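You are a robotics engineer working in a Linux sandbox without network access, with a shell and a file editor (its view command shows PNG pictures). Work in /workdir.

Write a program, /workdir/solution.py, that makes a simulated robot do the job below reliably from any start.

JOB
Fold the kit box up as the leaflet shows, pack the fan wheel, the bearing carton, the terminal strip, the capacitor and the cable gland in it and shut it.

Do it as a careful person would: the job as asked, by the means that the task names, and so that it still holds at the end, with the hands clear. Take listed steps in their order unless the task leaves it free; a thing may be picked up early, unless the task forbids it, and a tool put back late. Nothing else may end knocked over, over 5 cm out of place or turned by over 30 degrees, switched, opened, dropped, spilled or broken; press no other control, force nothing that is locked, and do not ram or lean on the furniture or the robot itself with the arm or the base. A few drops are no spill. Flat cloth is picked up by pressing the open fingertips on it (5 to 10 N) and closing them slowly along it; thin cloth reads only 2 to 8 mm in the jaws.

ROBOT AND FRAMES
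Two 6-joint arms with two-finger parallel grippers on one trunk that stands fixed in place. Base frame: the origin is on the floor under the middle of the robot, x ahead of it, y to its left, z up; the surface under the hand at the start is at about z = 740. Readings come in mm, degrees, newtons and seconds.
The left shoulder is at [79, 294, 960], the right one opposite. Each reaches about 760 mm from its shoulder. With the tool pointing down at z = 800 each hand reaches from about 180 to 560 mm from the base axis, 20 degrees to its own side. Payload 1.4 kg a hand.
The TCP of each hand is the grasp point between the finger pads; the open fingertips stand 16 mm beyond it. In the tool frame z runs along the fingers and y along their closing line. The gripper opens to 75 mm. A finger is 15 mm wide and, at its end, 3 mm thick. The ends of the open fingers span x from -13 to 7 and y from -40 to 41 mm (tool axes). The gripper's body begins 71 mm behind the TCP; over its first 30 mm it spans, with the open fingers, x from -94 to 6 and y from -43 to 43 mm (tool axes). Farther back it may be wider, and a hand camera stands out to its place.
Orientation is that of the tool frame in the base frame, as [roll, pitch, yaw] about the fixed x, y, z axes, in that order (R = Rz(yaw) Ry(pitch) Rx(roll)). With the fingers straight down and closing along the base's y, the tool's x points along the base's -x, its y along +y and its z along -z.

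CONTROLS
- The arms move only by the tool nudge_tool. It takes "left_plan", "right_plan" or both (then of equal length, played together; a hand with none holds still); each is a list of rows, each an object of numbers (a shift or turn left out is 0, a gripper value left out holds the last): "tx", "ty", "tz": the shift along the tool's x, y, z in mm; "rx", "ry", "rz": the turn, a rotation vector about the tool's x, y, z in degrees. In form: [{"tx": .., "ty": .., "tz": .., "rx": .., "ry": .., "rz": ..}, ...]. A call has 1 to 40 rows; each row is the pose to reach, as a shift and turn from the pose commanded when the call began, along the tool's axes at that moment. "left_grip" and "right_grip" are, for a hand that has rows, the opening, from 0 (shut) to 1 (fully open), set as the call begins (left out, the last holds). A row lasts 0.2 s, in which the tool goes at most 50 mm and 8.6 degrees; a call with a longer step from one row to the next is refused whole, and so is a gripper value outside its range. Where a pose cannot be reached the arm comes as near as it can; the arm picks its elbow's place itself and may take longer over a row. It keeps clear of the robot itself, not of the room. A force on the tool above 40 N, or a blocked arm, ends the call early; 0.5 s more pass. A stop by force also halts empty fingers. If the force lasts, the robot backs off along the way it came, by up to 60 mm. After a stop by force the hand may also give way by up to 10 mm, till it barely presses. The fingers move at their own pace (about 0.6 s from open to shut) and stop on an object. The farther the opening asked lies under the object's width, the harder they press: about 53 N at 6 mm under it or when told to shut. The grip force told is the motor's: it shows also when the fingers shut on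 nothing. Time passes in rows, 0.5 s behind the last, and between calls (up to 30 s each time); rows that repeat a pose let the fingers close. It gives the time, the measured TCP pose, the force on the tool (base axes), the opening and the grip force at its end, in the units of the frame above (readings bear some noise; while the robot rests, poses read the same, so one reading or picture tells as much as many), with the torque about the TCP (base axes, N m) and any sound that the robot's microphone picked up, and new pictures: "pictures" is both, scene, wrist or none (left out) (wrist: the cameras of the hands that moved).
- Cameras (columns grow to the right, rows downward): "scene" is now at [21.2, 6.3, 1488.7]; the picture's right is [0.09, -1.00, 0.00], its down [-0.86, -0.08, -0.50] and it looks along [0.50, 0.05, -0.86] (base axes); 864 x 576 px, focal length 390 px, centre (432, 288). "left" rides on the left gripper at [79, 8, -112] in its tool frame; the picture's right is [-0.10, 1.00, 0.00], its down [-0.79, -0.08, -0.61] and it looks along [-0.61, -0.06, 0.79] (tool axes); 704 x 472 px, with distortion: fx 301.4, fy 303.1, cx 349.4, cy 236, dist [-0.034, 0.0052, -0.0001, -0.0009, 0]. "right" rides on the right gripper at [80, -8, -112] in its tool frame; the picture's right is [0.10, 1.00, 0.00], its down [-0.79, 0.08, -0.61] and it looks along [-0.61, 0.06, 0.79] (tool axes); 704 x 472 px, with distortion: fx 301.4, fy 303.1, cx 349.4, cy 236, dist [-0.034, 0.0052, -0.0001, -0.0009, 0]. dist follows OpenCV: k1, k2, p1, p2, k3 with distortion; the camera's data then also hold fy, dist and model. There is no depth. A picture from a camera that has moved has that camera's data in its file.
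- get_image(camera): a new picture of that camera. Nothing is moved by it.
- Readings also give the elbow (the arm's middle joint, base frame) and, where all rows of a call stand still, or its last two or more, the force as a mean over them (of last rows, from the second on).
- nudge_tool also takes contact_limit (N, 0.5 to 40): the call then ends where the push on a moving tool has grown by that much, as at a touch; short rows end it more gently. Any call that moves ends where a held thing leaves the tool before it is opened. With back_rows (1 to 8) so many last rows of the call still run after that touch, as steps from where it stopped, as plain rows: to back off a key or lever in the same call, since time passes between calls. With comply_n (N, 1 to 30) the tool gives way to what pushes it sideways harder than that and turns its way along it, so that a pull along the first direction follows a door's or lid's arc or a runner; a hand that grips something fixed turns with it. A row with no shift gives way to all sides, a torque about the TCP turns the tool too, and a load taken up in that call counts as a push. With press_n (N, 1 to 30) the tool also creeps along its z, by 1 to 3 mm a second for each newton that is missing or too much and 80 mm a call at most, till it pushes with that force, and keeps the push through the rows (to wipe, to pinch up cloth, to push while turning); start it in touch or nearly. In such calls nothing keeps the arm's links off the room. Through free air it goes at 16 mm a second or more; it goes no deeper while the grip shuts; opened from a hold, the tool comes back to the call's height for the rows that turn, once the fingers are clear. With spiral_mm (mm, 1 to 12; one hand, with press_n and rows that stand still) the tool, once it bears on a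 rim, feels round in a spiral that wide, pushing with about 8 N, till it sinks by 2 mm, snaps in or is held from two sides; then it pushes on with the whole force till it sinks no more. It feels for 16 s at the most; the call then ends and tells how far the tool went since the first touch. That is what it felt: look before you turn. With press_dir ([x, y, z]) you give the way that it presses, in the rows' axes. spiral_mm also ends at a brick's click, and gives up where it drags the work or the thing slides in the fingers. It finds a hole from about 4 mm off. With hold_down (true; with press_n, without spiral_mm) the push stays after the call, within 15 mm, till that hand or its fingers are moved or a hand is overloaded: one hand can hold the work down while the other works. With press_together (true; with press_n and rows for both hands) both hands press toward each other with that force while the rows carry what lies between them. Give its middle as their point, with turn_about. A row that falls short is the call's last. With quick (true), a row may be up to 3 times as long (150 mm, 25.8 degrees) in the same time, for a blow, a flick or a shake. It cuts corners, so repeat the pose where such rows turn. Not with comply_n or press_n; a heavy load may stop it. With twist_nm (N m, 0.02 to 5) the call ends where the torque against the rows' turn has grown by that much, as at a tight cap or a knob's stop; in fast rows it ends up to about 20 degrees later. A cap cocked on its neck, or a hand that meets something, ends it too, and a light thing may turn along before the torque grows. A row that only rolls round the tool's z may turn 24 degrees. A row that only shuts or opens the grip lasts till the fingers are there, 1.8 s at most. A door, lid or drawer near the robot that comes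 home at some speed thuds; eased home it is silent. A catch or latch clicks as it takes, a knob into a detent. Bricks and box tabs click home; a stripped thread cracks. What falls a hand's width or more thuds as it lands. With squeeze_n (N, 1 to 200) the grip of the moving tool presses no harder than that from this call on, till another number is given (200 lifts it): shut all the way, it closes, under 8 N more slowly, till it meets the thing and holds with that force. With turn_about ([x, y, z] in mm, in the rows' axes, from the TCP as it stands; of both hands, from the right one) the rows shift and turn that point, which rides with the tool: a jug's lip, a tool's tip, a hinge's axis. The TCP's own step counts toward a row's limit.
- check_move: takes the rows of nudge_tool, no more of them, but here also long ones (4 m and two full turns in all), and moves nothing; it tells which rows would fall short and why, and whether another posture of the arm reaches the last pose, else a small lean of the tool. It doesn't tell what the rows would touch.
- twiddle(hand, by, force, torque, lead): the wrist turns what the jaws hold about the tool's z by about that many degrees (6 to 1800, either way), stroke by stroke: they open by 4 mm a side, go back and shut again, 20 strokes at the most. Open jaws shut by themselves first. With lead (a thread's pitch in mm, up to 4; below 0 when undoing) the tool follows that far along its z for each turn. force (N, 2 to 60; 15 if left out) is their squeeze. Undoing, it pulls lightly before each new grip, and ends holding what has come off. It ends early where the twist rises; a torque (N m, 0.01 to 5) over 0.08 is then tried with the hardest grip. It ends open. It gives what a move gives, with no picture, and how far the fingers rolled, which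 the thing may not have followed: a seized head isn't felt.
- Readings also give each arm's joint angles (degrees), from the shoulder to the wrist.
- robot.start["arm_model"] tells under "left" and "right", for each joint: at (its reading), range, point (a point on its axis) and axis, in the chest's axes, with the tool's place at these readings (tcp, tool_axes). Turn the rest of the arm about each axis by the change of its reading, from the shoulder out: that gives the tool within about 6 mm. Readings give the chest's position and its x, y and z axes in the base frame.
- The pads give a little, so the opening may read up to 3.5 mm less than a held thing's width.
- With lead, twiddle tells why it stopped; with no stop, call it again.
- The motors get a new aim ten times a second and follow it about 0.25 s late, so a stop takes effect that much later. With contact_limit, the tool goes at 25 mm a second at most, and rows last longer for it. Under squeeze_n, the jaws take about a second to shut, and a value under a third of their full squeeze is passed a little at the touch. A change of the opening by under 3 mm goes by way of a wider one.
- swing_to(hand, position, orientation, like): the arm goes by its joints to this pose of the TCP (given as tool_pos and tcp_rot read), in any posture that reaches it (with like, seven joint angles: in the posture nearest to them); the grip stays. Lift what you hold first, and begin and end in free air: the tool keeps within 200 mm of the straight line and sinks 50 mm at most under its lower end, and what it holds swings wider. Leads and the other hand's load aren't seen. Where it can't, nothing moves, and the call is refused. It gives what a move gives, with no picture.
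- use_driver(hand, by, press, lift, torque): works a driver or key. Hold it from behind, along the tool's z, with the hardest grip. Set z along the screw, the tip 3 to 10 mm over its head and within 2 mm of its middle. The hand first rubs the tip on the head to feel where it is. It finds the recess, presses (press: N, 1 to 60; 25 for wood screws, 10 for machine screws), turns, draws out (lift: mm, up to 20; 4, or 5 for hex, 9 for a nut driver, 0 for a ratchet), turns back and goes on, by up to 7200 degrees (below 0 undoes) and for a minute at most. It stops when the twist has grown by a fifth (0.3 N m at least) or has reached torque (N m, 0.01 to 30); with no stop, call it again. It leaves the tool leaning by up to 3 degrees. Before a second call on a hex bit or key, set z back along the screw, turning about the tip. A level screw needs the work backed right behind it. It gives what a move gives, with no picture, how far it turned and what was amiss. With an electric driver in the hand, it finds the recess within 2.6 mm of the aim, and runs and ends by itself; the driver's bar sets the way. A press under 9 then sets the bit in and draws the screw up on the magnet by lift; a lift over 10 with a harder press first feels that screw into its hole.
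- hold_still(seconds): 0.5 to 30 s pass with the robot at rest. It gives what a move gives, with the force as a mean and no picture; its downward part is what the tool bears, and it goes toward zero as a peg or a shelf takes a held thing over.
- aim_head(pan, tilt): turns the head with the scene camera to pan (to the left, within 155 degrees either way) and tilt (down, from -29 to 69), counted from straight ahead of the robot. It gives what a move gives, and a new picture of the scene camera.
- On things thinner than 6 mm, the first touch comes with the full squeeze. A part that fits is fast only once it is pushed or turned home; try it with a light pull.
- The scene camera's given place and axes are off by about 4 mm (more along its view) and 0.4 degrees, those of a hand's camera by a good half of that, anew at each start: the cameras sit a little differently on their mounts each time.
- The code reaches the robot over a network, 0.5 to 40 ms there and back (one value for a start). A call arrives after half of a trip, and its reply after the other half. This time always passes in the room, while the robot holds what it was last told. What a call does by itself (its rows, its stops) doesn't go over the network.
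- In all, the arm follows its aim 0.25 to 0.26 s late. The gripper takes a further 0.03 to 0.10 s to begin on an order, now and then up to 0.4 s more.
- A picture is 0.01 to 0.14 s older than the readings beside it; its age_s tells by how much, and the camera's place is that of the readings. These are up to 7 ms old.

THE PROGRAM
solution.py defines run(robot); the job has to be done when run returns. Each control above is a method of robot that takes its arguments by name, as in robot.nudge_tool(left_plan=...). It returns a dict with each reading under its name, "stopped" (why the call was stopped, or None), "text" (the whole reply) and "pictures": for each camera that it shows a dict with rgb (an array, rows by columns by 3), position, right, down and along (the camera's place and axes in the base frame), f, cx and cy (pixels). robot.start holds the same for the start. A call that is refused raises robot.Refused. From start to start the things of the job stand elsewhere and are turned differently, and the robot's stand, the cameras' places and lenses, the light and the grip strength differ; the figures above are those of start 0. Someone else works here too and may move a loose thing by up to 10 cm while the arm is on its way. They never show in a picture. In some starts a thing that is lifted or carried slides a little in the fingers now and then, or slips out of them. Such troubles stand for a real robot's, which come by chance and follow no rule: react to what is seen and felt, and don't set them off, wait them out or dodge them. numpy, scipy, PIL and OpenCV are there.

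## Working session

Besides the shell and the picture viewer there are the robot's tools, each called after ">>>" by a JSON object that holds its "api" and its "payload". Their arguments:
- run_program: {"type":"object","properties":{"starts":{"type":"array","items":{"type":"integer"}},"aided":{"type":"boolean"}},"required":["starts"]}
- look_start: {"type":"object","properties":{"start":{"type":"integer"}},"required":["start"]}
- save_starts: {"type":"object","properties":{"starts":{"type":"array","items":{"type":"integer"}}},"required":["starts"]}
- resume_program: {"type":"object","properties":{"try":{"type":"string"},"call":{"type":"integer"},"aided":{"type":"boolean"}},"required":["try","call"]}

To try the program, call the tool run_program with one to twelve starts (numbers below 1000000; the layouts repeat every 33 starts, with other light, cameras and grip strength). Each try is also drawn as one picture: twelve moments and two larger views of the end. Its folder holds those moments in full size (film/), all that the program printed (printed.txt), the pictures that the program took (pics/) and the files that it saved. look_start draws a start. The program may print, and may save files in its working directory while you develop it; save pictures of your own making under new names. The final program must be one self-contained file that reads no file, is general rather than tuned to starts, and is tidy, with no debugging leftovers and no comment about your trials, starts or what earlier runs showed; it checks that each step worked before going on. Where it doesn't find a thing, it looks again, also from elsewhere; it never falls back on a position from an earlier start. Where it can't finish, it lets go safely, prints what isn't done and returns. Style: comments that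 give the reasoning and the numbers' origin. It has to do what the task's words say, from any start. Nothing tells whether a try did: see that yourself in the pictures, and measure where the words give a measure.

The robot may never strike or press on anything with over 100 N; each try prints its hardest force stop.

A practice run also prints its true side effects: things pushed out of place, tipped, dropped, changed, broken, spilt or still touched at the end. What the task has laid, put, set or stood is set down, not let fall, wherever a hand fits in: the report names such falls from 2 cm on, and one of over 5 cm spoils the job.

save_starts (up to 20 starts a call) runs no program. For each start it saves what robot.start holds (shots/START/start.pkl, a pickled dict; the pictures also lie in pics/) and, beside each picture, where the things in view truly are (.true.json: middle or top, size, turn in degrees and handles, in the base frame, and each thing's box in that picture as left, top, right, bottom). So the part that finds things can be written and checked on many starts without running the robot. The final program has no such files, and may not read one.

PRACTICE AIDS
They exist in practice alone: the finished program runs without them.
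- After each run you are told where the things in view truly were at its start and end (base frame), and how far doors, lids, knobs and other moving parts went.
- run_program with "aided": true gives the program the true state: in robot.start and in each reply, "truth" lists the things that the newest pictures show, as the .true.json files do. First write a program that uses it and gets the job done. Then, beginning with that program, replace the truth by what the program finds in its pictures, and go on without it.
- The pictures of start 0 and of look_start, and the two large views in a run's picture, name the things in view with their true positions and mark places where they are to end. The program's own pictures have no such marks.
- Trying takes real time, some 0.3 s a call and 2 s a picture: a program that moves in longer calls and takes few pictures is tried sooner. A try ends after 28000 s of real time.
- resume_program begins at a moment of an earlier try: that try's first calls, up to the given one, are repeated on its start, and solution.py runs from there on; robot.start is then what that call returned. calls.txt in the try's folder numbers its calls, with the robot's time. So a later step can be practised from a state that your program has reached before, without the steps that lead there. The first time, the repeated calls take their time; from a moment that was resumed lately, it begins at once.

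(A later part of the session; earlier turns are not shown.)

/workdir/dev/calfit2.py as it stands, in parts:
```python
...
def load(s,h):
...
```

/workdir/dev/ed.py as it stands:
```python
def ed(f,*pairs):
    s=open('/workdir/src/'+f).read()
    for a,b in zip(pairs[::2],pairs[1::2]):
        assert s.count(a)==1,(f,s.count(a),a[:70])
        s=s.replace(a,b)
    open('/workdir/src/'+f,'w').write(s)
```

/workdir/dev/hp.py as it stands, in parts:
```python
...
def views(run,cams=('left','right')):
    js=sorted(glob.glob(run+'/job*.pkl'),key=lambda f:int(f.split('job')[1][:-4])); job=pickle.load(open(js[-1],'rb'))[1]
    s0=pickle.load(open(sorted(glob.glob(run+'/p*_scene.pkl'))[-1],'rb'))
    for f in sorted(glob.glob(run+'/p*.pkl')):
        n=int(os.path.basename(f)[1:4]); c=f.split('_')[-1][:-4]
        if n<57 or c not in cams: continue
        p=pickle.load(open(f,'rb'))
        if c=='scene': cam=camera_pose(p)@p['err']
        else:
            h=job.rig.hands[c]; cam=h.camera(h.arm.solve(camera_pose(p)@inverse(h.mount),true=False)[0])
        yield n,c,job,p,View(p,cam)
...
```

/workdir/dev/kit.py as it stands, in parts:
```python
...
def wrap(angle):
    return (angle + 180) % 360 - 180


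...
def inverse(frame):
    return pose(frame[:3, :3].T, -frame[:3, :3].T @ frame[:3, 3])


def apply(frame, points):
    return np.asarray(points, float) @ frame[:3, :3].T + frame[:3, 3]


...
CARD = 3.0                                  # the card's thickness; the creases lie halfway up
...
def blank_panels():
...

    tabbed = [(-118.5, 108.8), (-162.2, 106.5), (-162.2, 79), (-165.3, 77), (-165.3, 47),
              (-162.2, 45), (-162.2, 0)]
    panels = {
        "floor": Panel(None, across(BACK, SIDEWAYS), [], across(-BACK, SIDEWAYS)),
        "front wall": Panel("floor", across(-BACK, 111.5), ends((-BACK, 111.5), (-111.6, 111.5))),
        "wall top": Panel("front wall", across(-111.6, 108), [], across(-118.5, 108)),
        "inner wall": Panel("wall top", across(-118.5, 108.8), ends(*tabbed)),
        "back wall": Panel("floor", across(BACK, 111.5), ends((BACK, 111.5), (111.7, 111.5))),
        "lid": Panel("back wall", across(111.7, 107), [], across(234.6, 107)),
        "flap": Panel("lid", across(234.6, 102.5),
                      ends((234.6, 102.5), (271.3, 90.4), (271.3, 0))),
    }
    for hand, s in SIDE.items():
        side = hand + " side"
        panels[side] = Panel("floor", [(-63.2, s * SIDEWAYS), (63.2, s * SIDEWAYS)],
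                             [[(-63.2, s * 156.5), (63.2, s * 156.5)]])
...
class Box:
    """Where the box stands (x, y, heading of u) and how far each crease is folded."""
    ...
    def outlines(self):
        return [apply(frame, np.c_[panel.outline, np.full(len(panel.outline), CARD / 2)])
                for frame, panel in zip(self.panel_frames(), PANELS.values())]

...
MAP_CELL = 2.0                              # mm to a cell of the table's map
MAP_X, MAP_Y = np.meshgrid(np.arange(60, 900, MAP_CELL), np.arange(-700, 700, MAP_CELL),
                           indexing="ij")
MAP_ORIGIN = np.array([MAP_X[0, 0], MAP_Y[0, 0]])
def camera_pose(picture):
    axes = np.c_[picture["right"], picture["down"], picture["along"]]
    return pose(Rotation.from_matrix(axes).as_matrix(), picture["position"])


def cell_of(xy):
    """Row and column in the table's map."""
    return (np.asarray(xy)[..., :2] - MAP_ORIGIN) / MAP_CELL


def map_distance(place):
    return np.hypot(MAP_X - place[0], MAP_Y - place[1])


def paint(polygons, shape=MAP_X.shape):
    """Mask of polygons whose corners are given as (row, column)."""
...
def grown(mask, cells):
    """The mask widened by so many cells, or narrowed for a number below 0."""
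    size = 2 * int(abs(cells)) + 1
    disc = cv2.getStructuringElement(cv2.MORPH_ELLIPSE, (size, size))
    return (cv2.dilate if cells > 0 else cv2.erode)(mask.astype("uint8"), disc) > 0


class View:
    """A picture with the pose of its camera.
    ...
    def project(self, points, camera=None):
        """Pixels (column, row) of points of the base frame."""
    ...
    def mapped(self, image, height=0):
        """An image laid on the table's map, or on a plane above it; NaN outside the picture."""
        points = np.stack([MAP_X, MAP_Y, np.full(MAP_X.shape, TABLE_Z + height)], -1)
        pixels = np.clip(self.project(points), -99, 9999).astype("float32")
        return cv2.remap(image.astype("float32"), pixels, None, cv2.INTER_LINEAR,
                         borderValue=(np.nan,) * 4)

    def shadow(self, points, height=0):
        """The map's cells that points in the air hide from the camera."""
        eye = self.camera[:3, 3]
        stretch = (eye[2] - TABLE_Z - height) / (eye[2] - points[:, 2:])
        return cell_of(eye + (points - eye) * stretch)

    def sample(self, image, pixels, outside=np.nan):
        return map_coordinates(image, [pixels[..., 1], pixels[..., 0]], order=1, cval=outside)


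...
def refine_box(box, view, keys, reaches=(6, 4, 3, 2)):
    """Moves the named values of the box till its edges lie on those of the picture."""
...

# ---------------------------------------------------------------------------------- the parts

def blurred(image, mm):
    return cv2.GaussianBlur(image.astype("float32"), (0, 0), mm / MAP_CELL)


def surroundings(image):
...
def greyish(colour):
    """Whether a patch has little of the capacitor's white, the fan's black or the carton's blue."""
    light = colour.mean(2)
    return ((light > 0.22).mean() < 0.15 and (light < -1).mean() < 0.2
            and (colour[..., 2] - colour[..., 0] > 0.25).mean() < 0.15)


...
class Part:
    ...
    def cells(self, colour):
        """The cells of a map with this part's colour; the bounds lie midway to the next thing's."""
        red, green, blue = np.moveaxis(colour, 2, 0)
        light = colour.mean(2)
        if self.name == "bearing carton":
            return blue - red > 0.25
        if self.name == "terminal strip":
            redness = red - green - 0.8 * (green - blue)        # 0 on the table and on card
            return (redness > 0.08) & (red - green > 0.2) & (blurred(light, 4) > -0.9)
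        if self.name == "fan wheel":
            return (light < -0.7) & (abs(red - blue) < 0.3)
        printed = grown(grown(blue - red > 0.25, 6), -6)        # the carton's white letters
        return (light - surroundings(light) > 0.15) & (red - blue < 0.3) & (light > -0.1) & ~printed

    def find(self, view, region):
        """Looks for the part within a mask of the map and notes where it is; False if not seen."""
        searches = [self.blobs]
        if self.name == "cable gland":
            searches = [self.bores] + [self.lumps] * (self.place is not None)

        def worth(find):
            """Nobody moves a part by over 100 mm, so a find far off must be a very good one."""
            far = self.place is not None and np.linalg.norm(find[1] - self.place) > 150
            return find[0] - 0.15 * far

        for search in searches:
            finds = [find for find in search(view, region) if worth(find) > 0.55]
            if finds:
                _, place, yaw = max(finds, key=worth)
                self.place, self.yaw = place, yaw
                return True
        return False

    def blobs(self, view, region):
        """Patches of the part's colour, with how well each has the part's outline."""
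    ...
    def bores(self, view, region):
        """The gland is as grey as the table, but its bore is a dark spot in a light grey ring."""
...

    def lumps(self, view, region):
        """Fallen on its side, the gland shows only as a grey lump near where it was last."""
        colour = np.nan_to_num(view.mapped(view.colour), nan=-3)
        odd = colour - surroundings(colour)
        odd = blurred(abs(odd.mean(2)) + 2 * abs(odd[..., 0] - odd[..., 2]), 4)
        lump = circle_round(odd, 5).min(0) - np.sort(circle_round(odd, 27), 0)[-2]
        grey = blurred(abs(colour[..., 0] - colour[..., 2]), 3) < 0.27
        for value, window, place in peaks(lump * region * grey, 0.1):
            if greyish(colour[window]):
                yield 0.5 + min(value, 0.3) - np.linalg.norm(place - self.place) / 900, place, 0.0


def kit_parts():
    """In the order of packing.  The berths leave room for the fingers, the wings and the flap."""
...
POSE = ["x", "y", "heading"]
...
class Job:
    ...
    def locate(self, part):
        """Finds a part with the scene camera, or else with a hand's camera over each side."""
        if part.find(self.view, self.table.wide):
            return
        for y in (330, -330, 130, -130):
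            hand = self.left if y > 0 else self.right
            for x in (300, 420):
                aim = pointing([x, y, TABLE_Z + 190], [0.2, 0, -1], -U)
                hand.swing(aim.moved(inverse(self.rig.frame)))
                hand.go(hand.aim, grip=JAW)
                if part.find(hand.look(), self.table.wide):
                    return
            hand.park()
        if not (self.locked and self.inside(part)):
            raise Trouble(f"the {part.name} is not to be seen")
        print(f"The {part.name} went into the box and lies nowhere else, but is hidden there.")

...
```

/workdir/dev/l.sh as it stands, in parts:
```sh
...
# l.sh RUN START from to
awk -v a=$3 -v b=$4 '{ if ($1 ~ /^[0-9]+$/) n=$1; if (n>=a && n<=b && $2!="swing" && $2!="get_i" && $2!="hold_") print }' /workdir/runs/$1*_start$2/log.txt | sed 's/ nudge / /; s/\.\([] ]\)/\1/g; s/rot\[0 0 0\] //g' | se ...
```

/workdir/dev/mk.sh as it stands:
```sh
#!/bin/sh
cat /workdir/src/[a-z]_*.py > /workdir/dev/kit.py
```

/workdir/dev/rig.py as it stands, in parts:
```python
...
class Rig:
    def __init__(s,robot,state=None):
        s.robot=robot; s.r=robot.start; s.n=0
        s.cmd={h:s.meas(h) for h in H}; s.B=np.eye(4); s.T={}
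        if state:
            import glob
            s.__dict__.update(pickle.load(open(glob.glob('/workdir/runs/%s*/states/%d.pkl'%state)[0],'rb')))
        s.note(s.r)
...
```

```bash
cd /workdir; cp -r src src_111; cat > /tmp/e.py <<'E'
import sys; sys.path.insert(0,'dev')
from ed import ed
ed('f_parts.py','''        printed = grown(grown(blue - red > 0.25, 6), -6)        # the carton's white letters
        return (light''','''        printed = grown(grown(blue - red > 0.25, 6), -6)        # the carton's white letters
        if self.name == "cable gland":
            return (abs(red - blue) < 0.25) & (light > -0.9) & (light < 0.2) & ~printed
        return (light''',
'''    def find(self, view, region):
        """Looks for the part within a mask of the map and notes where it is; False if not seen."""
        searches = [self.blobs]
        if self.name == "cable gland":
            searches = [self.bores] + [self.lumps] * (self.place is not None)
''','''    def find(self, view, region, box):
        """Looks for the part within a mask of the map and notes where it is; False if not seen."""
        searches = [self.blobs(view, region)]
        if self.name == "cable gland":
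            card = paint([view.shadow(outline) for outline in box.outlines()]) > 0
            searches = [self.bores(view, region), self.patches(view, box),
                        self.lumps(view, region & ~grown(grown(card, 12), -12))]
''',
'''search(view, region) if worth''','''search if worth''',
'''    def lumps(self, view, region):
        """Fallen on its side, the gland shows only as a grey lump near where it was last."""
''','''    def patches(self, view, box):
        """Fallen on its side in the box, the gland is a grey patch of about 550 mm2 on the card."""
        height = self.size[2] / 2
        colour = np.nan_to_num(view.mapped(view.colour, height), nan=-3)
        mask = self.cells(colour) & grown(paint([cell_of(box.outlines()[0])]), 1)
        count, _, boxes, middles = cv2.connectedComponentsWithStats(
            grown(grown(mask, -3), 3).astype("uint8"))
        for i in range(1, count):
            row, column = np.round(middles[i, ::-1]).astype(int)
            if greyish(colour[row - 9:row + 10, column - 9:column + 10]):
                misfit = abs(np.log(boxes[i, 4] * MAP_CELL ** 2 / 550))
                yield 1.2 - misfit, MAP_ORIGIN + MAP_CELL * middles[i, ::-1], 0.0

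    def lumps(self, view, region):
        """On its side on the table, it shows only as a grey lump near where it was last."""
        if self.place is None:
            return
''')
E
python /tmp/e.py; sed -i 's/self.table.wide)/self.table.wide, self.box)/' src/j_job.py; grep -n "table.wide" src/j_job.py; sh dev/mk.sh
cat > dev/gl.py <<'E'
"""gland finders on the pictures taken while packing"""
import sys,glob,pickle,re,warnings; sys.path.insert(0,'/workdir/dev'); warnings.filterwarnings('ignore')
from kit import *
n=0
for d in sorted(sum((glob.glob('/workdir/runs/%s*'%a) for a in sys.argv[2:]),[])):
    js=sorted(glob.glob(d+'/job*.pkl'),key=lambda p:int(p.split('job')[-1][:-4]))
    if len(js)<20: continue
    table=pickle.load(open(js[3],'rb'))[1].table; L=open(d+'/log.txt').read()
    m=re.search(r'== (\d+) pack the capac',L); e=re.search(r'== (\d+) turn the lid',L)
    if not m: continue
    for f in sorted(glob.glob(d+'/p*_scene.pkl')):
        c=int(f[-13:-10])
        if c<=int(m[1]) or (e and c>int(e[1])): continue
        p=pickle.load(open(f,'rb')); v=View(p,camera_pose(p)@p['err']); b=Box(p['box']); T={t['name']:t for t in p['truth'] or []}
        if 'cable gland' not in T or 'kit box' not in T or abs(wrap(T['kit box']['yaw']+90-b['heading']))>4 or np.hypot(T['kit box']['centre'][0]-b['x'],T['kit box']['centre'][1]-b['y'])>16: continue
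        b=refine_box(b,v,POSE+['back wall','lid'])
        t=np.array(T['cable gland']['centre'])-np.array(T['kit box']['centre'])+[b['x'],b['y'],0]; g=kit_parts()[4]; g.place=apply(b.frame,[20,-60,0])[:2]; n+=1
        card=paint([v.shadow(o) for o in b.outlines()])>0
        R={k:[(round(float(s),2),*np.round(pl-t[:2]).astype(int).tolist()) for s,pl,_ in G if s>0.5] for k,G in dict(b=g.bores(v,table.wide),p=g.patches(v,b),l=g.lumps(v,table.wide&~grown(grown(card,12),-12))).items()}
        uv=apply(inverse(b.frame),[*t[:2],740])[:2].round().astype(int); ins=abs(uv[1])<111
        bad=any(np.hypot(*x[1:])>6 for k in R for x in R[k]) or (ins and not R['p']) or not R['b']
        if bad or sys.argv[1]=='all': print(d[-12:],c,uv,R)
print(n)
E
OMP_NUM_THREADS=1 timeout 500 python dev/gl.py bad 111 | head -70
```

```text
203:        if part.find(self.view, self.table.wide, self.box):
211:                if part.find(hand.look(), self.table.wide, self.box):
385:                earlier.find(self.view, self.table.wide, self.box)
111_start100 419 [ -17 -357] {'b': [(1.23, 5, -2)], 'p': [], 'l': [(0.5, -60, 226)]}
111_start100 431 [ 47 -97] {'b': [], 'p': [], 'l': []}
111_start100 451 [ 44 -96] {'b': [], 'p': [], 'l': [(0.53, 83, -12)]}
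111_start100 461 [ 42 -98] {'b': [], 'p': [(1.12, 7, -1)], 'l': [(0.54, 83, -8)]}
111_start100 469 [ 43 -99] {'b': [], 'p': [(1.09, 6, -1)], 'l': [(0.53, 80, -17)]}
111_start100 476 [ 43 -99] {'b': [], 'p': [(1.07, 7, -1)], 'l': [(0.52, 80, -17)]}
111_start100 489 [ 39 -98] {'b': [], 'p': [(1.13, 6, -1)], 'l': []}
111_start101 391 [ 121 -404] {'b': [(0.52, -121, 859), (0.66, -20, 8), (1.2, 2, -1)], 'p': [(0.84, -112, 438)], 'l': []}
111_start101 407 [ 48 -98] {'b': [], 'p': [(0.84, -40, 131)], 'l': [(0.52, 78, -20)]}
111_start104 428 [  43 -131] {'b': [], 'p': [], 'l': [(0.57, -41, 7), (0.69, -7, 4)]}
111_start104 436 [  41 -175] {'b': [], 'p': [(1.18, -40, 185)], 'l': [(0.67, -4, -2)]}
111_start104 443 [  40 -175] {'b': [], 'p': [(1.19, -40, 185)], 'l': [(0.67, -4, -2)]}
111_start104 444 [  41 -175] {'b': [], 'p': [(1.2, -40, 185)], 'l': [(0.67, -4, -2)]}
111_start104 456 [34 -6] {'b': [], 'p': [(0.9, -41, 16), (1.17, 5, 1)], 'l': []}
111_start106 414 [  15 -350] {'b': [(1.02, 2, -2)], 'p': [], 'l': [(0.51, -95, 212)]}
111_start106 426 [  13 -350] {'b': [(1.02, 3, -2)], 'p': [], 'l': [(0.52, -94, 213)]}
111_start106 438 [ 40 -89] {'b': [], 'p': [], 'l': [(0.52, -123, -47), (0.56, 84, -27)]}
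111_start106 448 [ 41 -90] {'b': [], 'p': [], 'l': [(0.51, -121, -52)]}
111_start106 468 [ 38 -88] {'b': [], 'p': [], 'l': []}
111_start106 476 [ 38 -88] {'b': [], 'p': [], 'l': [(0.52, -122, -45), (0.5, 87, -27)]}
111_start106 483 [ 38 -88] {'b': [], 'p': [], 'l': [(0.51, -123, -45)]}
111_start106 498 [ 47 -14] {'b': [], 'p': [(0.91, -117, 93), (0.51, -21, -67), (1.18, 4, 3)], 'l': [(0.6, 96, -90)]}
111_start106 499 [ 47 -14] {'b': [(0.57, 24, -775)], 'p': [(0.59, -116, 87), (1.17, 4, 3)], 'l': [(0.61, 98, -88)]}
111_start106 500 [ 47 -14] {'b': [], 'p': [(0.83, -117, 91), (1.18, 4, 4)], 'l': [(0.6, 94, -91)]}
111_start106 515 [ 47 -13] {'b': [], 'p': [(0.78, -117, 90), (1.19, 4, 2)], 'l': [(0.54, 96, -91)]}
111_start106 518 [ 47 -13] {'b': [], 'p': [(0.65, -117, 87), (1.19, 5, 2)], 'l': [(0.56, 97, -90)]}
111_start106 521 [ 47 -13] {'b': [], 'p': [(0.64, -117, 87), (1.19, 5, 2)], 'l': [(0.56, 97, -90)]}
111_start106 522 [ 47 -13] {'b': [], 'p': [(0.65, -117, 87), (1.18, 5, 2)], 'l': [(0.56, 96, -91)]}
111_start106 525 [ 47 -13] {'b': [], 'p': [(0.61, -117, 86), (1.18, 5, 2)], 'l': [(0.57, 96, -90)]}
111_start106 528 [ 47 -13] {'b': [], 'p': [(0.65, -117, 87), (1.19, 5, 2)], 'l': [(0.55, 97, -90)]}
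111_start106 531 [ 47 -13] {'b': [], 'p': [(0.65, -117, 87), (1.17, 5, 2)], 'l': [(0.56, 96, -91)]}
111_start106 534 [ 47 -13] {'b': [], 'p': [(0.65, -117, 87), (1.18, 5, 2)], 'l': [(0.57, 96, -91)]}
111_start106 537 [ 47 -13] {'b': [], 'p': [(0.65, -117, 87), (1.18, 5, 2)], 'l': [(0.56, 96, -90)]}
111_start106 538 [ 47 -13] {'b': [], 'p': [(0.65, -117, 87), (1.17, 5, 2)], 'l': [(0.55, 97, -91)]}
111_start110 435 [ 34 -98] {'b': [], 'p': [(1.09, 6, -1)], 'l': []}
111_start110 448 [ 32 -99] {'b': [], 'p': [(0.66, -103, -43)], 'l': [(0.5, -106, 168)]}
111_start110 449 [ 32 -99] {'b': [], 'p': [(0.66, -103, -43)], 'l': [(0.51, -105, 168)]}
111_start110 450 [ 32 -99] {'b': [], 'p': [(0.71, -103, -44)], 'l': [(0.51, -105, 168)]}
111_start110 451 [ 32 -99] {'b': [], 'p': [(0.7, -103, -43)], 'l': [(0.52, -105, 168)]}
111_start110 452 [ 32 -99] {'b': [], 'p': [(0.76, -103, -45)], 'l': [(0.51, -105, 168)]}
111_start110 453 [ 32 -99] {'b': [], 'p': [(0.8, -103, -45)], 'l': [(0.51, -105, 168)]}
111_start110 454 [ 32 -99] {'b': [], 'p': [(0.8, -103, -45)], 'l': [(0.51, -105, 168)]}
111_start110 455 [ 32 -99] {'b': [], 'p': [(0.8, -103, -45)], 'l': [(0.51, -105, 168)]}
111_start110 456 [ 32 -99] {'b': [], 'p': [(0.78, -103, -45)], 'l': [(0.51, -105, 168)]}
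111_start110 457 [ 32 -99] {'b': [], 'p': [(0.76, -103, -45)], 'l': [(0.51, -105, 168)]}
111_start110 458 [ 32 -99] {'b': [], 'p': [(0.8, -103, -45)], 'l': []}
111_start110 459 [ 32 -99] {'b': [], 'p': [(0.76, -103, -45)], 'l': [(0.51, -105, 168)]}
111_start110 460 [ 32 -99] {'b': [], 'p': [(0.76, -103, -45)], 'l': [(0.52, -105, 168)]}
111_start110 461 [ 32 -99] {'b': [], 'p': [(0.76, -103, -45)], 'l': [(0.51, -105, 168)]}
111_start110 462 [ 32 -99] {'b': [], 'p': [(0.76, -103, -45)], 'l': [(0.51, -105, 168)]}
111_start110 463 [ 32 -99] {'b': [], 'p': [(0.78, -103, -45)], 'l': [(0.51, -105, 168)]}
111_start110 464 [ 32 -99] {'b': [], 'p': [(0.78, -103, -45)], 'l': [(0.51, -105, 168)]}
111_start110 465 [ 32 -99] {'b': [], 'p': [(0.76, -103, -45)], 'l': [(0.52, -105, 168)]}
111_start110 466 [ 32 -99] {'b': [], 'p': [(0.78, -103, -45)], 'l': [(0.51, -105, 168)]}
111_start110 467 [ 32 -99] {'b': [], 'p': [(0.78, -103, -45)], 'l': [(0.51, -105, 168)]}
111_start110 468 [ 32 -99] {'b': [], 'p': [(0.78, -104, -45)], 'l': [(0.51, -105, 168)]}
111_start110 469 [ 32 -99] {'b': [], 'p': [(0.85, -103, -46)], 'l': [(0.51, -105, 168)]}
111_start110 470 [ 32 -99] {'b': [], 'p': [(0.78, -103, -45)], 'l': [(0.51, -105, 168)]}
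111_start110 471 [ 32 -99] {'b': [], 'p': [(0.76, -103, -45)], 'l': [(0.52, -105, 168)]}
111_start110 472 [ 32 -99] {'b': [], 'p': [(0.79, -103, -45)], 'l': [(0.5, -105, 168)]}
111_start110 473 [ 32 -99] {'b': [], 'p': [(0.78, -103, -45)], 'l': [(0.51, -105, 168)]}
111_start110 474 [ 32 -99] {'b': [], 'p': [(0.76, -103, -45)], 'l': [(0.5, -105, 168)]}
111_start110 475 [ 32 -99] {'b': [], 'p': [(0.79, -103, -45)], 'l': [(0.51, -105, 167)]}
111_start110 476 [ 32 -99] {'b': [], 'p': [(0.79, -103, -45)], 'l': [(0.51, -105, 168)]}
111_start110 477 [ 32 -99] {'b': [], 'p': [(0.85, -103, -46)], 'l': [(0.51, -105, 168)]}
111_start111 431 [ 48 -99] {'b': [], 'p': [], 'l': [(0.51, 76, -19)]}
111_start111 451 [ 46 -96] {'b': [(0.51, -146, 499)], 'p': [], 'l': [(0.51, 78, -13)]}
111_start111 461 [ 45 -99] {'b': [], 'p': [], 'l': [(0.5, 79, -7)]}
111_start111 474 [ 45 -99] {'b': [], 'p': [], 'l': []}
111_start111 487 [ 45 -99] {'b': [], 'p': [], 'l': [(0.51, 79, -8)]}Exception ignored on flushing sys.stdout:
BrokenPipeError: [Errno 32] Broken pipe
```

```bash
cd /workdir; cat > /tmp/m.py <<'E'
import sys,pickle; sys.path.insert(0,'/workdir/dev')
from kit import *
rows=[]
for a in sys.argv[1:]:
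    r,n=a.split(':'); p=pickle.load(open(f'/workdir/runs/111_start{r}/p{int(n):03d}_scene.pkl','rb')); v=View(p,camera_pose(p)@p['err']); b=Box(p['box']); g=kit_parts()[4]
    col=np.nan_to_num(v.mapped(v.colour,11.5),nan=-3); R,C=cell_of([b['x'],b['y']]).astype(int); w=np.s_[R-40:R+45,C-68:C+68]
    fl=grown(paint([cell_of(b.outlines()[0])]),1); m=g.cells(col)
    ims=[(col.mean(2)*100+150),(col[...,0]-col[...,2])*200+100,m*120+fl*60+grown(grown(m&fl,-3),3)*70]
    rows.append(np.hstack([cv2.resize(np.clip(i[w][::-1,::-1],0,255).astype('uint8'),None,fx=3,fy=3,interpolation=0) for i in ims]))
cv2.imwrite('/workdir/pics/a.png',np.vstack(rows))
E
python /tmp/m.py 100:431 101:407 104:456 106:438
```

```text
(no output)
```

View /workdir/pics/a.png

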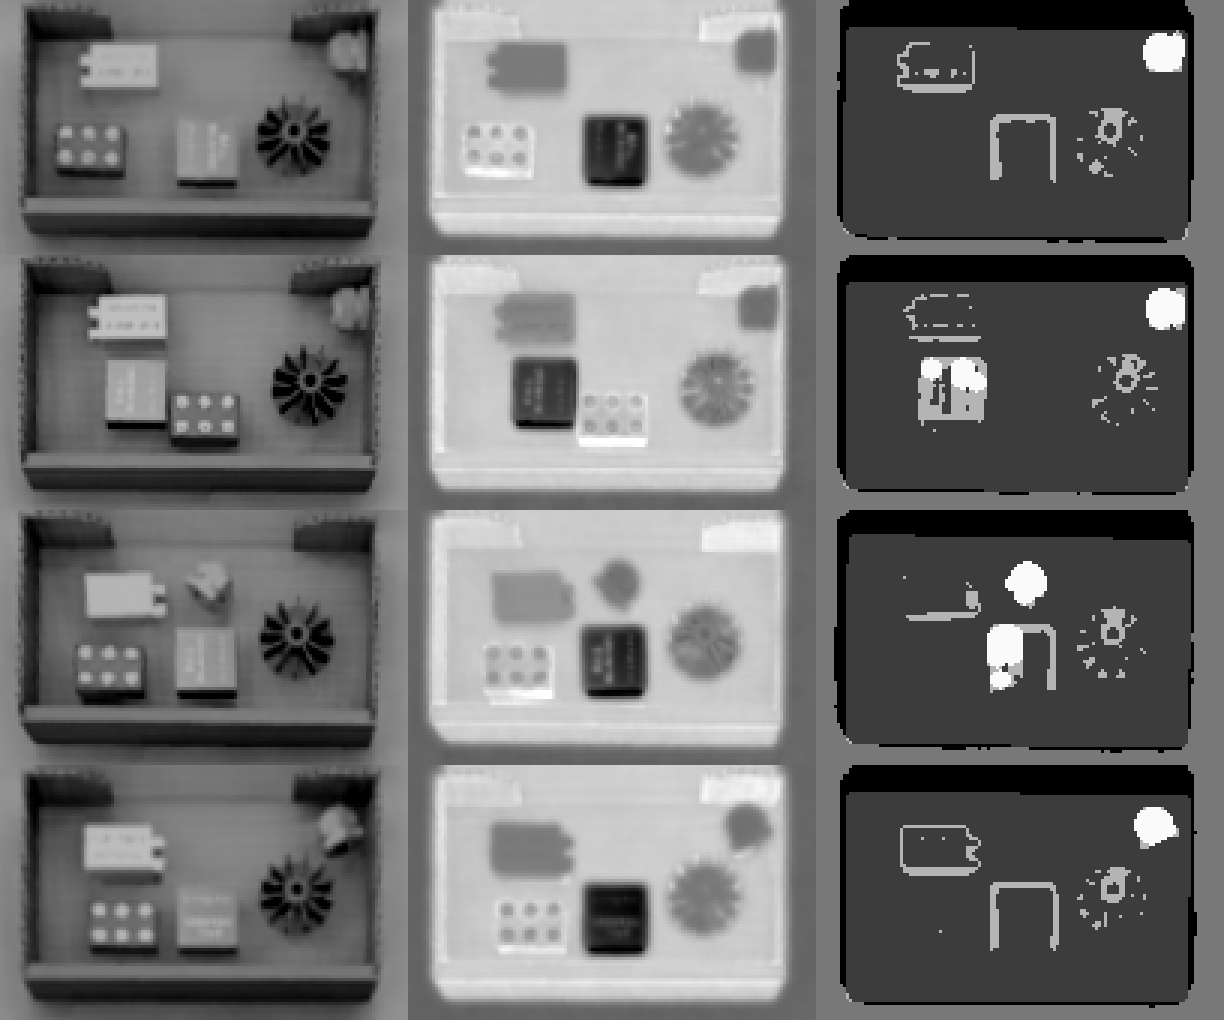

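```bash
cd /workdir; cat > dev/ds.py <<'E'
"""dataset: pictures with the open tray and known truth"""
import sys,glob,pickle,re,warnings; sys.path.insert(0,'/workdir/dev'); warnings.filterwarnings('ignore')
from kit import *
def pictures(runs,frm='pack the capac'):
  for d in sorted(sum((glob.glob('/workdir/runs/%s*'%a) for a in runs),[])):
    js=sorted(glob.glob(d+'/job*.pkl'),key=lambda p:int(p.split('job')[-1][:-4]))
    if len(js)<20: continue
    table=pickle.load(open(js[3],'rb'))[1].table; L=open(d+'/log.txt').read()
    m=re.search(r'== (\d+) '+frm,L); e=re.search(r'== (\d+) turn the lid',L); last=None
    if not m: continue
    for f in sorted(glob.glob(d+'/p*_scene.pkl')):
        c=int(f[-13:-10])
        if c<=int(m[1]) or (e and c>int(e[1])): continue
        p=pickle.load(open(f,'rb')); b=Box(p['box']); T={t['name']:t for t in p['truth'] or []}
        if 'cable gland' not in T or 'kit box' not in T or abs(wrap(T['kit box']['yaw']+90-b['heading']))>4 or abs(b['heading'])>12 or np.hypot(T['kit box']['centre'][0]-b['x'],T['kit box']['centre'][1]-b['y'])>16: continue
        key=np.array([T[q.name]['centre'] if q.name in T else [0,0,0] for q in kit_parts()])
        if last is not None and abs(key-last).max()<4: continue
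        last=key; v=View(p,camera_pose(p)@p['err']); b=refine_box(b,v,POSE+['back wall','lid'])
        P={k:np.array(t['centre'])-np.array(T['kit box']['centre'])+[b['x'],b['y'],741] for k,t in T.items() if 'centre' in t}
        yield d[14:].replace('_start',':'),c,v,b,table,P
E
cat > /tmp/m2.py <<'E'
import sys; sys.path.insert(0,'/workdir/dev')
from ds import *
S={}
for d,c,v,b,table,P in pictures(sys.argv[1:],'pack the cable'):
    for q in kit_parts():
        if q.name in P and abs(apply(inverse(b.frame),P[q.name])[1])<111:
            g=np.mgrid[-8:9:2,-8:9:2,0:1].reshape(3,-1).T+[*P[q.name][:2],743+q.size[2]]; px=v.project(g)
            S.setdefault(q.name,[]).append((np.median(v.sample(v.warm,px)),np.median(v.sample(v.light,px))))
    w=blurred(np.nan_to_num(v.mapped(v.warm)),3)[grown(table.top,-5)&(map_distance([b['x'],b['y']])>130)&(abs(MAP_Y)<500)]; S.setdefault('table',[]).append((np.percentile(w,0.5),np.percentile(w,5)))
for k,x in S.items(): print(k,len(x),np.percentile(x,[0,5,50,95,100],axis=0).T.round(2).tolist())
E
OMP_NUM_THREADS=1 timeout 550 python /tmp/m2.py 111 104 102 09
```

```text
fan wheel 65 [[0.08, 0.1, 0.11, 0.14, 0.14], [-1.06, -1.03, -0.91, -0.82, -0.76]]
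bearing carton 65 [[-0.45, -0.44, -0.32, -0.2, -0.06], [-0.17, -0.14, -0.05, 0.06, 0.22]]
terminal strip 65 [[0.44, 0.45, 0.53, 0.6, 0.65], [-0.53, -0.5, -0.42, -0.34, -0.29]]
capacitor 65 [[0.02, 0.07, 0.11, 0.18, 0.23], [0.25, 0.27, 0.38, 0.44, 0.45]]
cable gland 62 [[0.06, 0.07, 0.09, 0.11, 0.13], [-0.35, -0.31, -0.13, -0.05, 0.03]]
table 65 [[-0.04, -0.04, -0.03, -0.02, -0.02], [-0.02, -0.02, -0.02, -0.01, -0.01]]
```

```bash
cd /workdir; cat > /tmp/e.py <<'E'
import sys; sys.path.insert(0,'dev')
from ed import ed
ed('f_parts.py','''# ---------------------------------------------------------------------------------- the parts

''','''# ---------------------------------------------------------------------------------- the parts

BLUE = 0.15                                 # blue over red: 0.3 on the carton, 0 on the table


''','''colour[..., 2] - colour[..., 0] > 0.25''','''colour[..., 2] - colour[..., 0] > BLUE''',
'''return blue - red > 0.25''','''return blue - red > BLUE''',
'''grown(grown(blue - red > 0.25, 6), -6)''','''grown(grown(blue - red > BLUE, 6), -6)''',
'''(abs(red - blue) < 0.25) & (light > -0.9) & (light < 0.2) & ~printed''','''(red - blue < 0.27) & (light > -0.75) & (light < 0.15) & ~printed''',
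'''            row, column = np.round(middles[i, ::-1]).astype(int)
            if greyish(colour[row - 9:row + 10, column - 9:column + 10]):
                misfit = abs(np.log(boxes[i, 4] * MAP_CELL ** 2 / 550))
                yield 1.2 - misfit, MAP_ORIGIN + MAP_CELL * middles[i, ::-1], 0.0
''','''            misfit = abs(np.log(boxes[i, 4] * MAP_CELL ** 2 / 550))
            yield 1.2 - misfit, MAP_ORIGIN + MAP_CELL * middles[i, ::-1], 0.0
''')
E
python /tmp/e.py; sh dev/mk.sh
cat > /tmp/m3.py <<'E'
import sys; sys.path.insert(0,'/workdir/dev')
from ds import *
import kit
S={}
for d,c,v,b,table,P in pictures(sys.argv[1:],'fold the flap'):
    q=kit_parts()[1]
    if q.name not in P: continue
    ins=abs(apply(inverse(b.frame),P[q.name])[1])<111
    for kit.BLUE in (0.25,0.15,0.1):
        F=[(s,np.linalg.norm(p-P[q.name][:2]),*(p-P[q.name][:2])) for s,p,_ in q.blobs(v,table.wide)]
        g=max([f for f in F if f[1]<25],default=(0,0,0,0)); o=max([f[0] for f in F if f[1]>=25],default=0)
        S.setdefault((bool(ins),kit.BLUE),[]).append((*g,o))
for k,x in sorted(S.items()): print(k,len(x),np.percentile(x,[0,50,100],axis=0).T.round(2).tolist())
E
cat > dev/gl.py <<'E'
"""gland finders on the pictures taken while packing"""
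import sys; sys.path.insert(0,'/workdir/dev')
from ds import *
n=0;sc=[]
for d,c,v,b,table,P in pictures(sys.argv[1:],'pack the bear'):
    t=P['cable gland']; g=kit_parts()[4]; g.place=apply(b.frame,[20,-60,0])[:2]; n+=1
    card=paint([v.shadow(o) for o in b.outlines()])>0
    R={k:[(round(float(s),2),*np.round(pl-t[:2]).astype(int).tolist()) for s,pl,_ in G if s>0.5] for k,G in dict(b=g.bores(v,table.wide),p=g.patches(v,b)).items()}
    uv=apply(inverse(b.frame),[*t[:2],740])[:2].round().astype(int); ins=abs(uv[1])<111
    sc+=[x for x in R['p'] if np.hypot(*x[1:])<=9]
    if any(np.hypot(*x[1:])>9 for x in R['p']) or (ins and not R['p']) or not R['b'] or np.hypot(*max(R['b'])[1:])>9: print(d,c,uv,R)
print(n,len(sc),np.percentile(sc,[0,50,100],axis=0).T.tolist())
E
(OMP_NUM_THREADS=1 timeout 550 python /tmp/m3.py 111 104 102 09 > /tmp/o1 &  OMP_NUM_THREADS=1 timeout 550 python dev/gl.py 111 104 102 09 > /tmp/o2; wait); cat /tmp/o1; head -50 /tmp/o2
```

```text
(False, 0.1) 108 [[0.85, 0.9, 0.94], [1.49, 3.9, 7.58], [0.46, 3.02, 7.57], [0.26, 2.0, 4.19], [0.0, 0.0, 0.57]]
(False, 0.15) 108 [[0.88, 0.94, 0.96], [1.52, 3.72, 7.18], [0.19, 2.77, 7.18], [-0.16, 2.01, 3.91], [0.0, 0.0, 0.0]]
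(False, 0.25) 108 [[0.92, 0.95, 0.97], [0.97, 3.42, 6.78], [-0.01, 2.62, 6.78], [-0.06, 1.76, 3.92], [0.0, 0.0, 0.0]]
(True, 0.1) 219 [[0.31, 0.91, 0.93], [1.06, 3.41, 13.59], [1.06, 3.37, 13.31], [-1.53, -0.15, 2.75], [0.0, 0.0, 0.0]]
(True, 0.15) 219 [[0.0, 0.88, 0.93], [0.0, 3.4, 5.24], [0.0, 3.31, 4.89], [-3.87, -0.33, 1.2], [0.0, 0.0, 0.0]]
(True, 0.25) 219 [[0.0, 0.81, 0.88], [0.0, 3.38, 9.04], [0.0, 3.19, 4.71], [-8.79, -0.47, 0.67], [0.0, 0.0, 0.0]]
090:10 418 [ 32 -11] {'b': [(1.01, 2, 1)], 'p': []}
090:18 425 [34 -9] {'b': [(1.17, 4, -1), (0.52, 490, 558)], 'p': []}
090:19 397 [37 -9] {'b': [(1.18, 4, 0)], 'p': []}
090:25 413 [35 -9] {'b': [(1.07, 3, -1)], 'p': []}
090:26 434 [36 -8] {'b': [(1.32, 2, 0)], 'p': []}
090:8 436 [ 36 -10] {'b': [(1.28, 2, 1), (0.5, 522, -691)], 'p': []}
091:23 455 [ 40 -13] {'b': [(1.42, 1, 0)], 'p': []}
091:24 397 [48 -6] {'b': [(0.94, 3, 0)], 'p': []}
091:25 414 [ 34 -10] {'b': [(0.97, 4, -1)], 'p': []}
091:28 445 [35 -7] {'b': [(0.74, 3, 0)], 'p': []}
091:31 420 [32 -9] {'b': [(1.09, 4, 0)], 'p': []}
091:32 389 [ 36 -11] {'b': [(0.97, 3, 0)], 'p': []}
102:1 416 [37 -9] {'b': [(1.03, 3, 0), (0.6, 8, 460)], 'p': []}
102:11 419 [ 35 -10] {'b': [(1.38, 3, 0)], 'p': []}
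102:14 412 [34 -9] {'b': [(0.51, -5, 515), (1.23, 3, 0)], 'p': []}
102:2 390 [34 -6] {'b': [(1.02, 4, 1)], 'p': []}
102:23 470 [44 -7] {'b': [(1.21, 1, 0)], 'p': []}
102:4 421 [ 34 -10] {'b': [(1.0, 4, 1), (0.5, 6, 512)], 'p': []}
102:7 428 [ 36 -10] {'b': [(1.15, 4, 0)], 'p': []}
102:9 425 [34 -7] {'b': [(1.34, 3, 0)], 'p': []}
104:52 409 [34 -9] {'b': [(0.54, -26, 456), (1.32, 3, 0), (0.61, 511, -699)], 'p': []}
104:54 409 [ 34 -11] {'b': [(1.1, 3, 0)], 'p': []}
104:56 469 [35 -9] {'b': [(1.27, 3, 1)], 'p': []}
104:57 409 [ 38 -13] {'b': [(1.53, 3, 1)], 'p': []}
104:59 444 [ 34 -10] {'b': [(1.16, 3, 0)], 'p': []}
104:60 414 [ 37 -11] {'b': [(0.51, -34, 507), (1.38, 2, 0)], 'p': []}
104:63 422 [ 34 -13] {'b': [(1.02, 3, 1)], 'p': []}
111:100 431 [ 47 -97] {'b': [], 'p': [(1.15, 8, -1)]}
111:100 451 [ 44 -96] {'b': [], 'p': [(1.16, 6, -1)]}
111:100 461 [ 42 -98] {'b': [], 'p': [(1.17, 7, 0)]}
111:100 469 [ 43 -99] {'b': [], 'p': [(1.2, 7, 0)]}
111:100 489 [ 39 -98] {'b': [], 'p': [(1.16, 6, -1)]}
111:101 407 [ 48 -98] {'b': [], 'p': [(1.17, 6, 0)]}
111:104 428 [  43 -131] {'b': [], 'p': []}
111:104 436 [  41 -175] {'b': [], 'p': []}
111:104 456 [34 -6] {'b': [], 'p': [(1.12, 7, 1)]}
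111:106 438 [ 40 -89] {'b': [], 'p': [(1.1, 8, -1)]}
111:106 448 [ 41 -90] {'b': [], 'p': [(1.17, 9, 0)]}
111:106 468 [ 38 -88] {'b': [], 'p': [(1.16, 8, 1)]}
111:106 476 [ 38 -88] {'b': [], 'p': [(1.13, 8, 0)]}
111:106 498 [ 47 -14] {'b': [], 'p': [(1.17, 5, 3)]}
111:110 435 [ 34 -98] {'b': [], 'p': [(1.16, 6, -1)]}
111:111 431 [ 48 -99] {'b': [], 'p': [(0.99, 7, 0)]}
111:111 451 [ 46 -96] {'b': [(0.51, -146, 499)], 'p': [(1.02, 6, 0)]}
111:111 461 [ 45 -99] {'b': [], 'p': [(1.14, 6, 0)]}
111:113 414 [ 48 -97] {'b': [], 'p': [(0.88, 5, -3)]}
111:121 457 [ 27 -91] {'b': [(0.51, -51, 552), (1.15, 2, -1)], 'p': []}
111:121 469 [40 -9] {'b': [(0.5, -66, 471), (1.33, 2, 0)], 'p': []}
111:122 443 [ 49 -75] {'b': [], 'p': [(1.12, 7, -2)]}
111:122 481 [ 44 -85] {'b': [], 'p': [(0.92, 8, -1)]}
```

```bash
cd /workdir; cat > /tmp/e.py <<'E'
import sys; sys.path.insert(0,'dev')
from ed import ed
ed('f_parts.py','''        height = self.size[2] / 2
        colour = np.nan_to_num(view.mapped(view.colour, height), nan=-3)
''','''        colour = np.nan_to_num(view.mapped(view.colour, CARD + self.radius), nan=-3)
''')
E
python /tmp/e.py; sh dev/mk.sh
cat > /tmp/m3.py <<'E'
import sys; sys.path.insert(0,'/workdir/dev')
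from ds import *
for d,c,v,b,table,P in pictures(sys.argv[1:],'pack the bear'):
  for q in kit_parts()[:4]:
    if q.name not in P or abs(apply(inverse(b.frame),P[q.name])[1])>111: continue
    F=[(round(s,2),*(p-P[q.name][:2]).round()) for s,p,_ in q.blobs(v,table.wide)]
    g=max(F,default=(0,0,0))
    if g[0]<0.7 or np.hypot(*g[1:])>8: print(d,c,q.name,np.array(F).tolist())
E
(OMP_NUM_THREADS=1 timeout 550 python /tmp/m3.py 111 104 102 > /tmp/o1 &  OMP_NUM_THREADS=1 timeout 550 python /tmp/m3.py 09 > /tmp/o2; wait); cat /tmp/o1 /tmp/o2 | head -50
```

```text
102:12 377 terminal strip [[0.61, 2.0, -1.0]]
102:12 389 fan wheel [[0.59, -115.0, -271.0], [0.2, -75.0, 107.0], [0.69, -0.0, -1.0]]
102:12 389 terminal strip [[0.66, 3.0, -1.0]]
102:12 401 fan wheel [[0.2, -76.0, 108.0], [0.69, -0.0, -1.0]]
102:12 401 terminal strip [[0.67, 3.0, -1.0]]
102:14 376 fan wheel [[0.19, -73.0, 78.0], [0.68, -1.0, 0.0]]
102:14 388 fan wheel [[0.19, -73.0, 77.0], [0.67, -1.0, 1.0]]
102:14 400 fan wheel [[0.19, -73.0, 78.0], [0.68, -1.0, 0.0]]
102:14 412 fan wheel [[0.2, -73.0, 81.0], [0.68, -1.0, 0.0]]
102:23 446 bearing carton [[0.59, 4.0, -4.0]]
102:23 458 bearing carton [[0.6, 3.0, -4.0]]
102:4 397 terminal strip [[0.65, 3.0, 1.0]]
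102:4 409 terminal strip [[0.67, 3.0, 0.0]]
102:4 421 terminal strip [[0.67, 3.0, 0.0]]
102:5 396 fan wheel [[0.32, -91.0, 380.0], [0.31, -80.0, 44.0], [0.67, 0.0, -1.0]]
102:5 420 terminal strip [[0.63, 2.0, 0.0]]
102:5 432 terminal strip [[0.63, 2.0, 1.0]]
102:5 444 terminal strip [[0.62, 2.0, -0.0]]
102:7 392 fan wheel [[0.57, -84.0, -15.0], [0.66, -0.0, 0.0]]
102:7 404 fan wheel [[0.56, -84.0, -14.0], [0.65, -0.0, 0.0]]
102:7 416 fan wheel [[0.59, -84.0, -14.0], [0.67, 0.0, 0.0]]
102:7 428 fan wheel [[0.58, -85.0, -16.0], [0.33, -7.0, 688.0], [0.68, 0.0, 0.0]]
104:61 377 fan wheel [[0.37, -79.0, 79.0], [0.67, -1.0, -0.0]]
104:61 389 fan wheel [[0.38, -79.0, 77.0], [0.66, -1.0, -0.0]]
104:61 389 terminal strip [[0.66, 2.0, -1.0]]
104:61 401 fan wheel [[0.36, -79.0, 78.0], [0.67, -1.0, -0.0]]
104:61 401 terminal strip [[0.67, 2.0, -1.0]]
104:61 413 fan wheel [[0.39, -79.0, 80.0], [0.66, -0.0, -0.0]]
104:61 413 terminal strip [[0.69, 2.0, -1.0]]
104:63 398 terminal strip [[0.66, 3.0, -2.0]]
104:63 410 terminal strip [[0.64, 3.0, -2.0]]
104:63 422 terminal strip [[0.65, 3.0, -0.0]]
111:106 498 bearing carton []
111:106 498 terminal strip []
111:106 498 capacitor [[0.6, 5.0, -7.0]]
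111:121 457 fan wheel [[0.65, 4.0, -6.0]]
111:122 419 fan wheel [[0.24, -77.0, 69.0], [0.69, -1.0, -0.0]]
111:122 419 terminal strip [[0.68, 4.0, -0.0]]
111:122 481 terminal strip [[0.66, 5.0, 0.0]]
111:128 421 terminal strip [[0.69, 5.0, 1.0]]
090:25 389 terminal strip [[0.66, 3.0, -2.0]]
091:25 390 terminal strip [[0.67, 1.0, 0.0]]
091:25 402 terminal strip [[0.69, 2.0, 1.0]]
091:25 414 terminal strip [[0.67, 2.0, 0.0]]
091:27 381 fan wheel [[0.69, 0.0, -1.0]]
091:27 381 terminal strip [[0.67, 2.0, -1.0]]
091:27 393 fan wheel [[0.69, 0.0, -1.0]]
091:27 405 terminal strip [[0.67, 3.0, -1.0]]
091:28 386 fan wheel [[0.29, -81.0, 57.0], [0.65, -0.0, -1.0]]
091:28 398 fan wheel [[0.29, -81.0, 58.0], [0.66, -0.0, -1.0]]
```

```bash
cd /workdir; grep -n "def slide_box" -A48 src/g_folds.py; grep -n "def carry_box" -A26 src/h_lid.py; grep -n "^U\|^UP\|^V\| U, \|def pose\|def shifted" -A2 src/a_geom.py src/b_box.py | head -30
```

```text
60:def slide_box(rig, route, table_edge):
61-    """Slides the blank along a route of poses, with the fingertips of both hands pressed on it.
62-
63-    The fingers grip card better (0.65) than the card grips the table (0.42), and 250 mm apart
64-    they can turn it too.
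65-    """
66-    # The card slips a little under the fingers, and so turns by an eighth less than they do.
67-    start, heading = route[0], route[len(route) // 2]["heading"]
68-    moves = [inverse(start.frame) @ box.frame
69-             @ pose(rotation((box["heading"] - start["heading"]) / 8 * UP)) for box in route]
70-    spots = {hand: 125 * hand.side * np.array([sin(heading), cos(heading)])
71-             for hand in rig.hands.values()}
72-    near = None
73-    if max(start["left side"], start["right side"]) > 20:
74-        # With the sides up, one hand presses behind the other, between the walls and ears.
75-        # Nearer than 262 mm its body would meet the robot's.
76-        least = max(262, table_edge + 10)
77-        front = max(-91, *((least - box["x"]) / max(cos(box["heading"]), 0.3) for box in route))
78-        near = rig.left if wrap(heading) < 9 else rig.right
79-        spots = {near: (min(front, 0), 15 * near.side), near.other: (165, -45 * near.side)}
80-    press, paths = 10, {}
81-    for hand, spot in spots.items():
82-        places = [apply(move, [*spot, CARD]) for move in moves]
83-        drags = [0 * UP, *(0.55 * press * unit(step) for step in np.diff(places, axis=0))]
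84-        own = hand.side * rig.frame[1, :3]
85-        # The near hand leans to its own side, to let the other arm pass.
86-        leans = [0.48 * own if hand is near else 0.3 * hand.towards_shoulder(p) for p in places]
87-        paths[hand] = [hand.eased(pointing(place, -lean - UP, own, drag - press * UP))
88-                       for place, lean, drag in zip(places, leans, drags)]
89-        hand.reach(paths[hand][0].raised(9), 90, grip=0)
90-    rig.move({hand: [path[0].pushing(-2 * UP), path[0]] for hand, path in paths.items()}, speed=25)
91-    rig.move(paths, speed=60)
92-    # The soft arms trail by about 4 mm for each newton that is missing.
93-    trail = {hand: (hand.aim.frame - hand.now)[:3, 3] * [1, 1, 0] for hand in paths}
94-    if max(map(np.linalg.norm, trail.values())) > 11:
95-        rig.move({hand: [hand.aim.pushing(hand.aim.load[0] + trail[hand] / 5)] for hand in paths})
96-    ends = {hand: Aim(hand.now) for hand in paths}
97-    rig.move({hand: [end, end.raised(10), hand.eased(end.at_height(85))]
98-              for hand, end in ends.items()}, speed=120, push=5)
99-
100-
101-def start_side(plane):
102-    """Gives a flat side wall its first bend, so that a fingertip gets under it.
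103-
104-    One finger presses the floor down while the other catches the wall's cut edge; squeezing and
105-    rolling the hand about the pressing finger then lifts that edge.
106-    """
107-    hand, tilt = plane.hand, 0
108-
120:def carry_box(hand, route):
121-    """Takes the box by its double front wall and slides it along a route of poses."""
122-    side = hand.side * V
123-    grasp = pointing([-63, 0, 24], -side * sin(14) - UP * cos(14), side)
124-    hand.reach(grasp, 90, grip=36)
125-    hand.go(grasp, grip=0, squeeze=200)
126-    if hand.jaw < 5:
127-        raise Trouble("the front wall is not between the fingers")
128-    hand.go(*(grasp.raised(1).moved(inverse(route[0].frame) @ box.frame) for box in route),
129-            speed=80, turn=6)
130-    hand.go(hand.aim, grip=34)
131-    hand.go(hand.aim.moved(pose(place=-60 * hand.aim.frame[:3, 2])), speed=120)
132-
133-
134-def spread_sides(rig):
135-    """Pushes both side walls outward from within, at the same time so that the box stays put."""
136-    planes = [Across(hand, (-30, SIDEWAYS * hand.side), hand.side * V)
137-              for hand in rig.hands.values()]
138-
139-    def both(*stages, **options):
140-        rig.move({plane.hand: [plane.aim(out, z, -6, (force, 0)) for out, z, force in stages]
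141-                  for plane in planes}, **options)
142-
143-    for plane in planes:
144-        plane.hand.reach(plane.aim(-20, 36, -6), 90, grip=0)
145-    both((-9, 36, 1), (-8, 36, 7))
146-    rig.wait(3)
src/a_geom.py:8:Units are mm, degrees and newtons.  The box frame has its origin on the table under the middle of
src/a_geom.py-9-the box's floor; u points to the lid, v to the left of that, z up.
src/a_geom.py-10-"""
--
src/a_geom.py:26:U, V, UP = np.eye(3)
src/a_geom.py-27-
src/a_geom.py-28-
--
src/a_geom.py:69:def pose(matrix=np.eye(3), place=(0, 0, 0)):
src/a_geom.py-70-    result = np.eye(4)
src/a_geom.py-71-    result[:3, :3], result[:3, 3] = matrix, place
--
src/a_geom.py:98:def shifted(frame, shift):
src/a_geom.py-99-    return pose(frame[:3, :3], frame[:3, 3] + shift)
src/a_geom.py-100-
```

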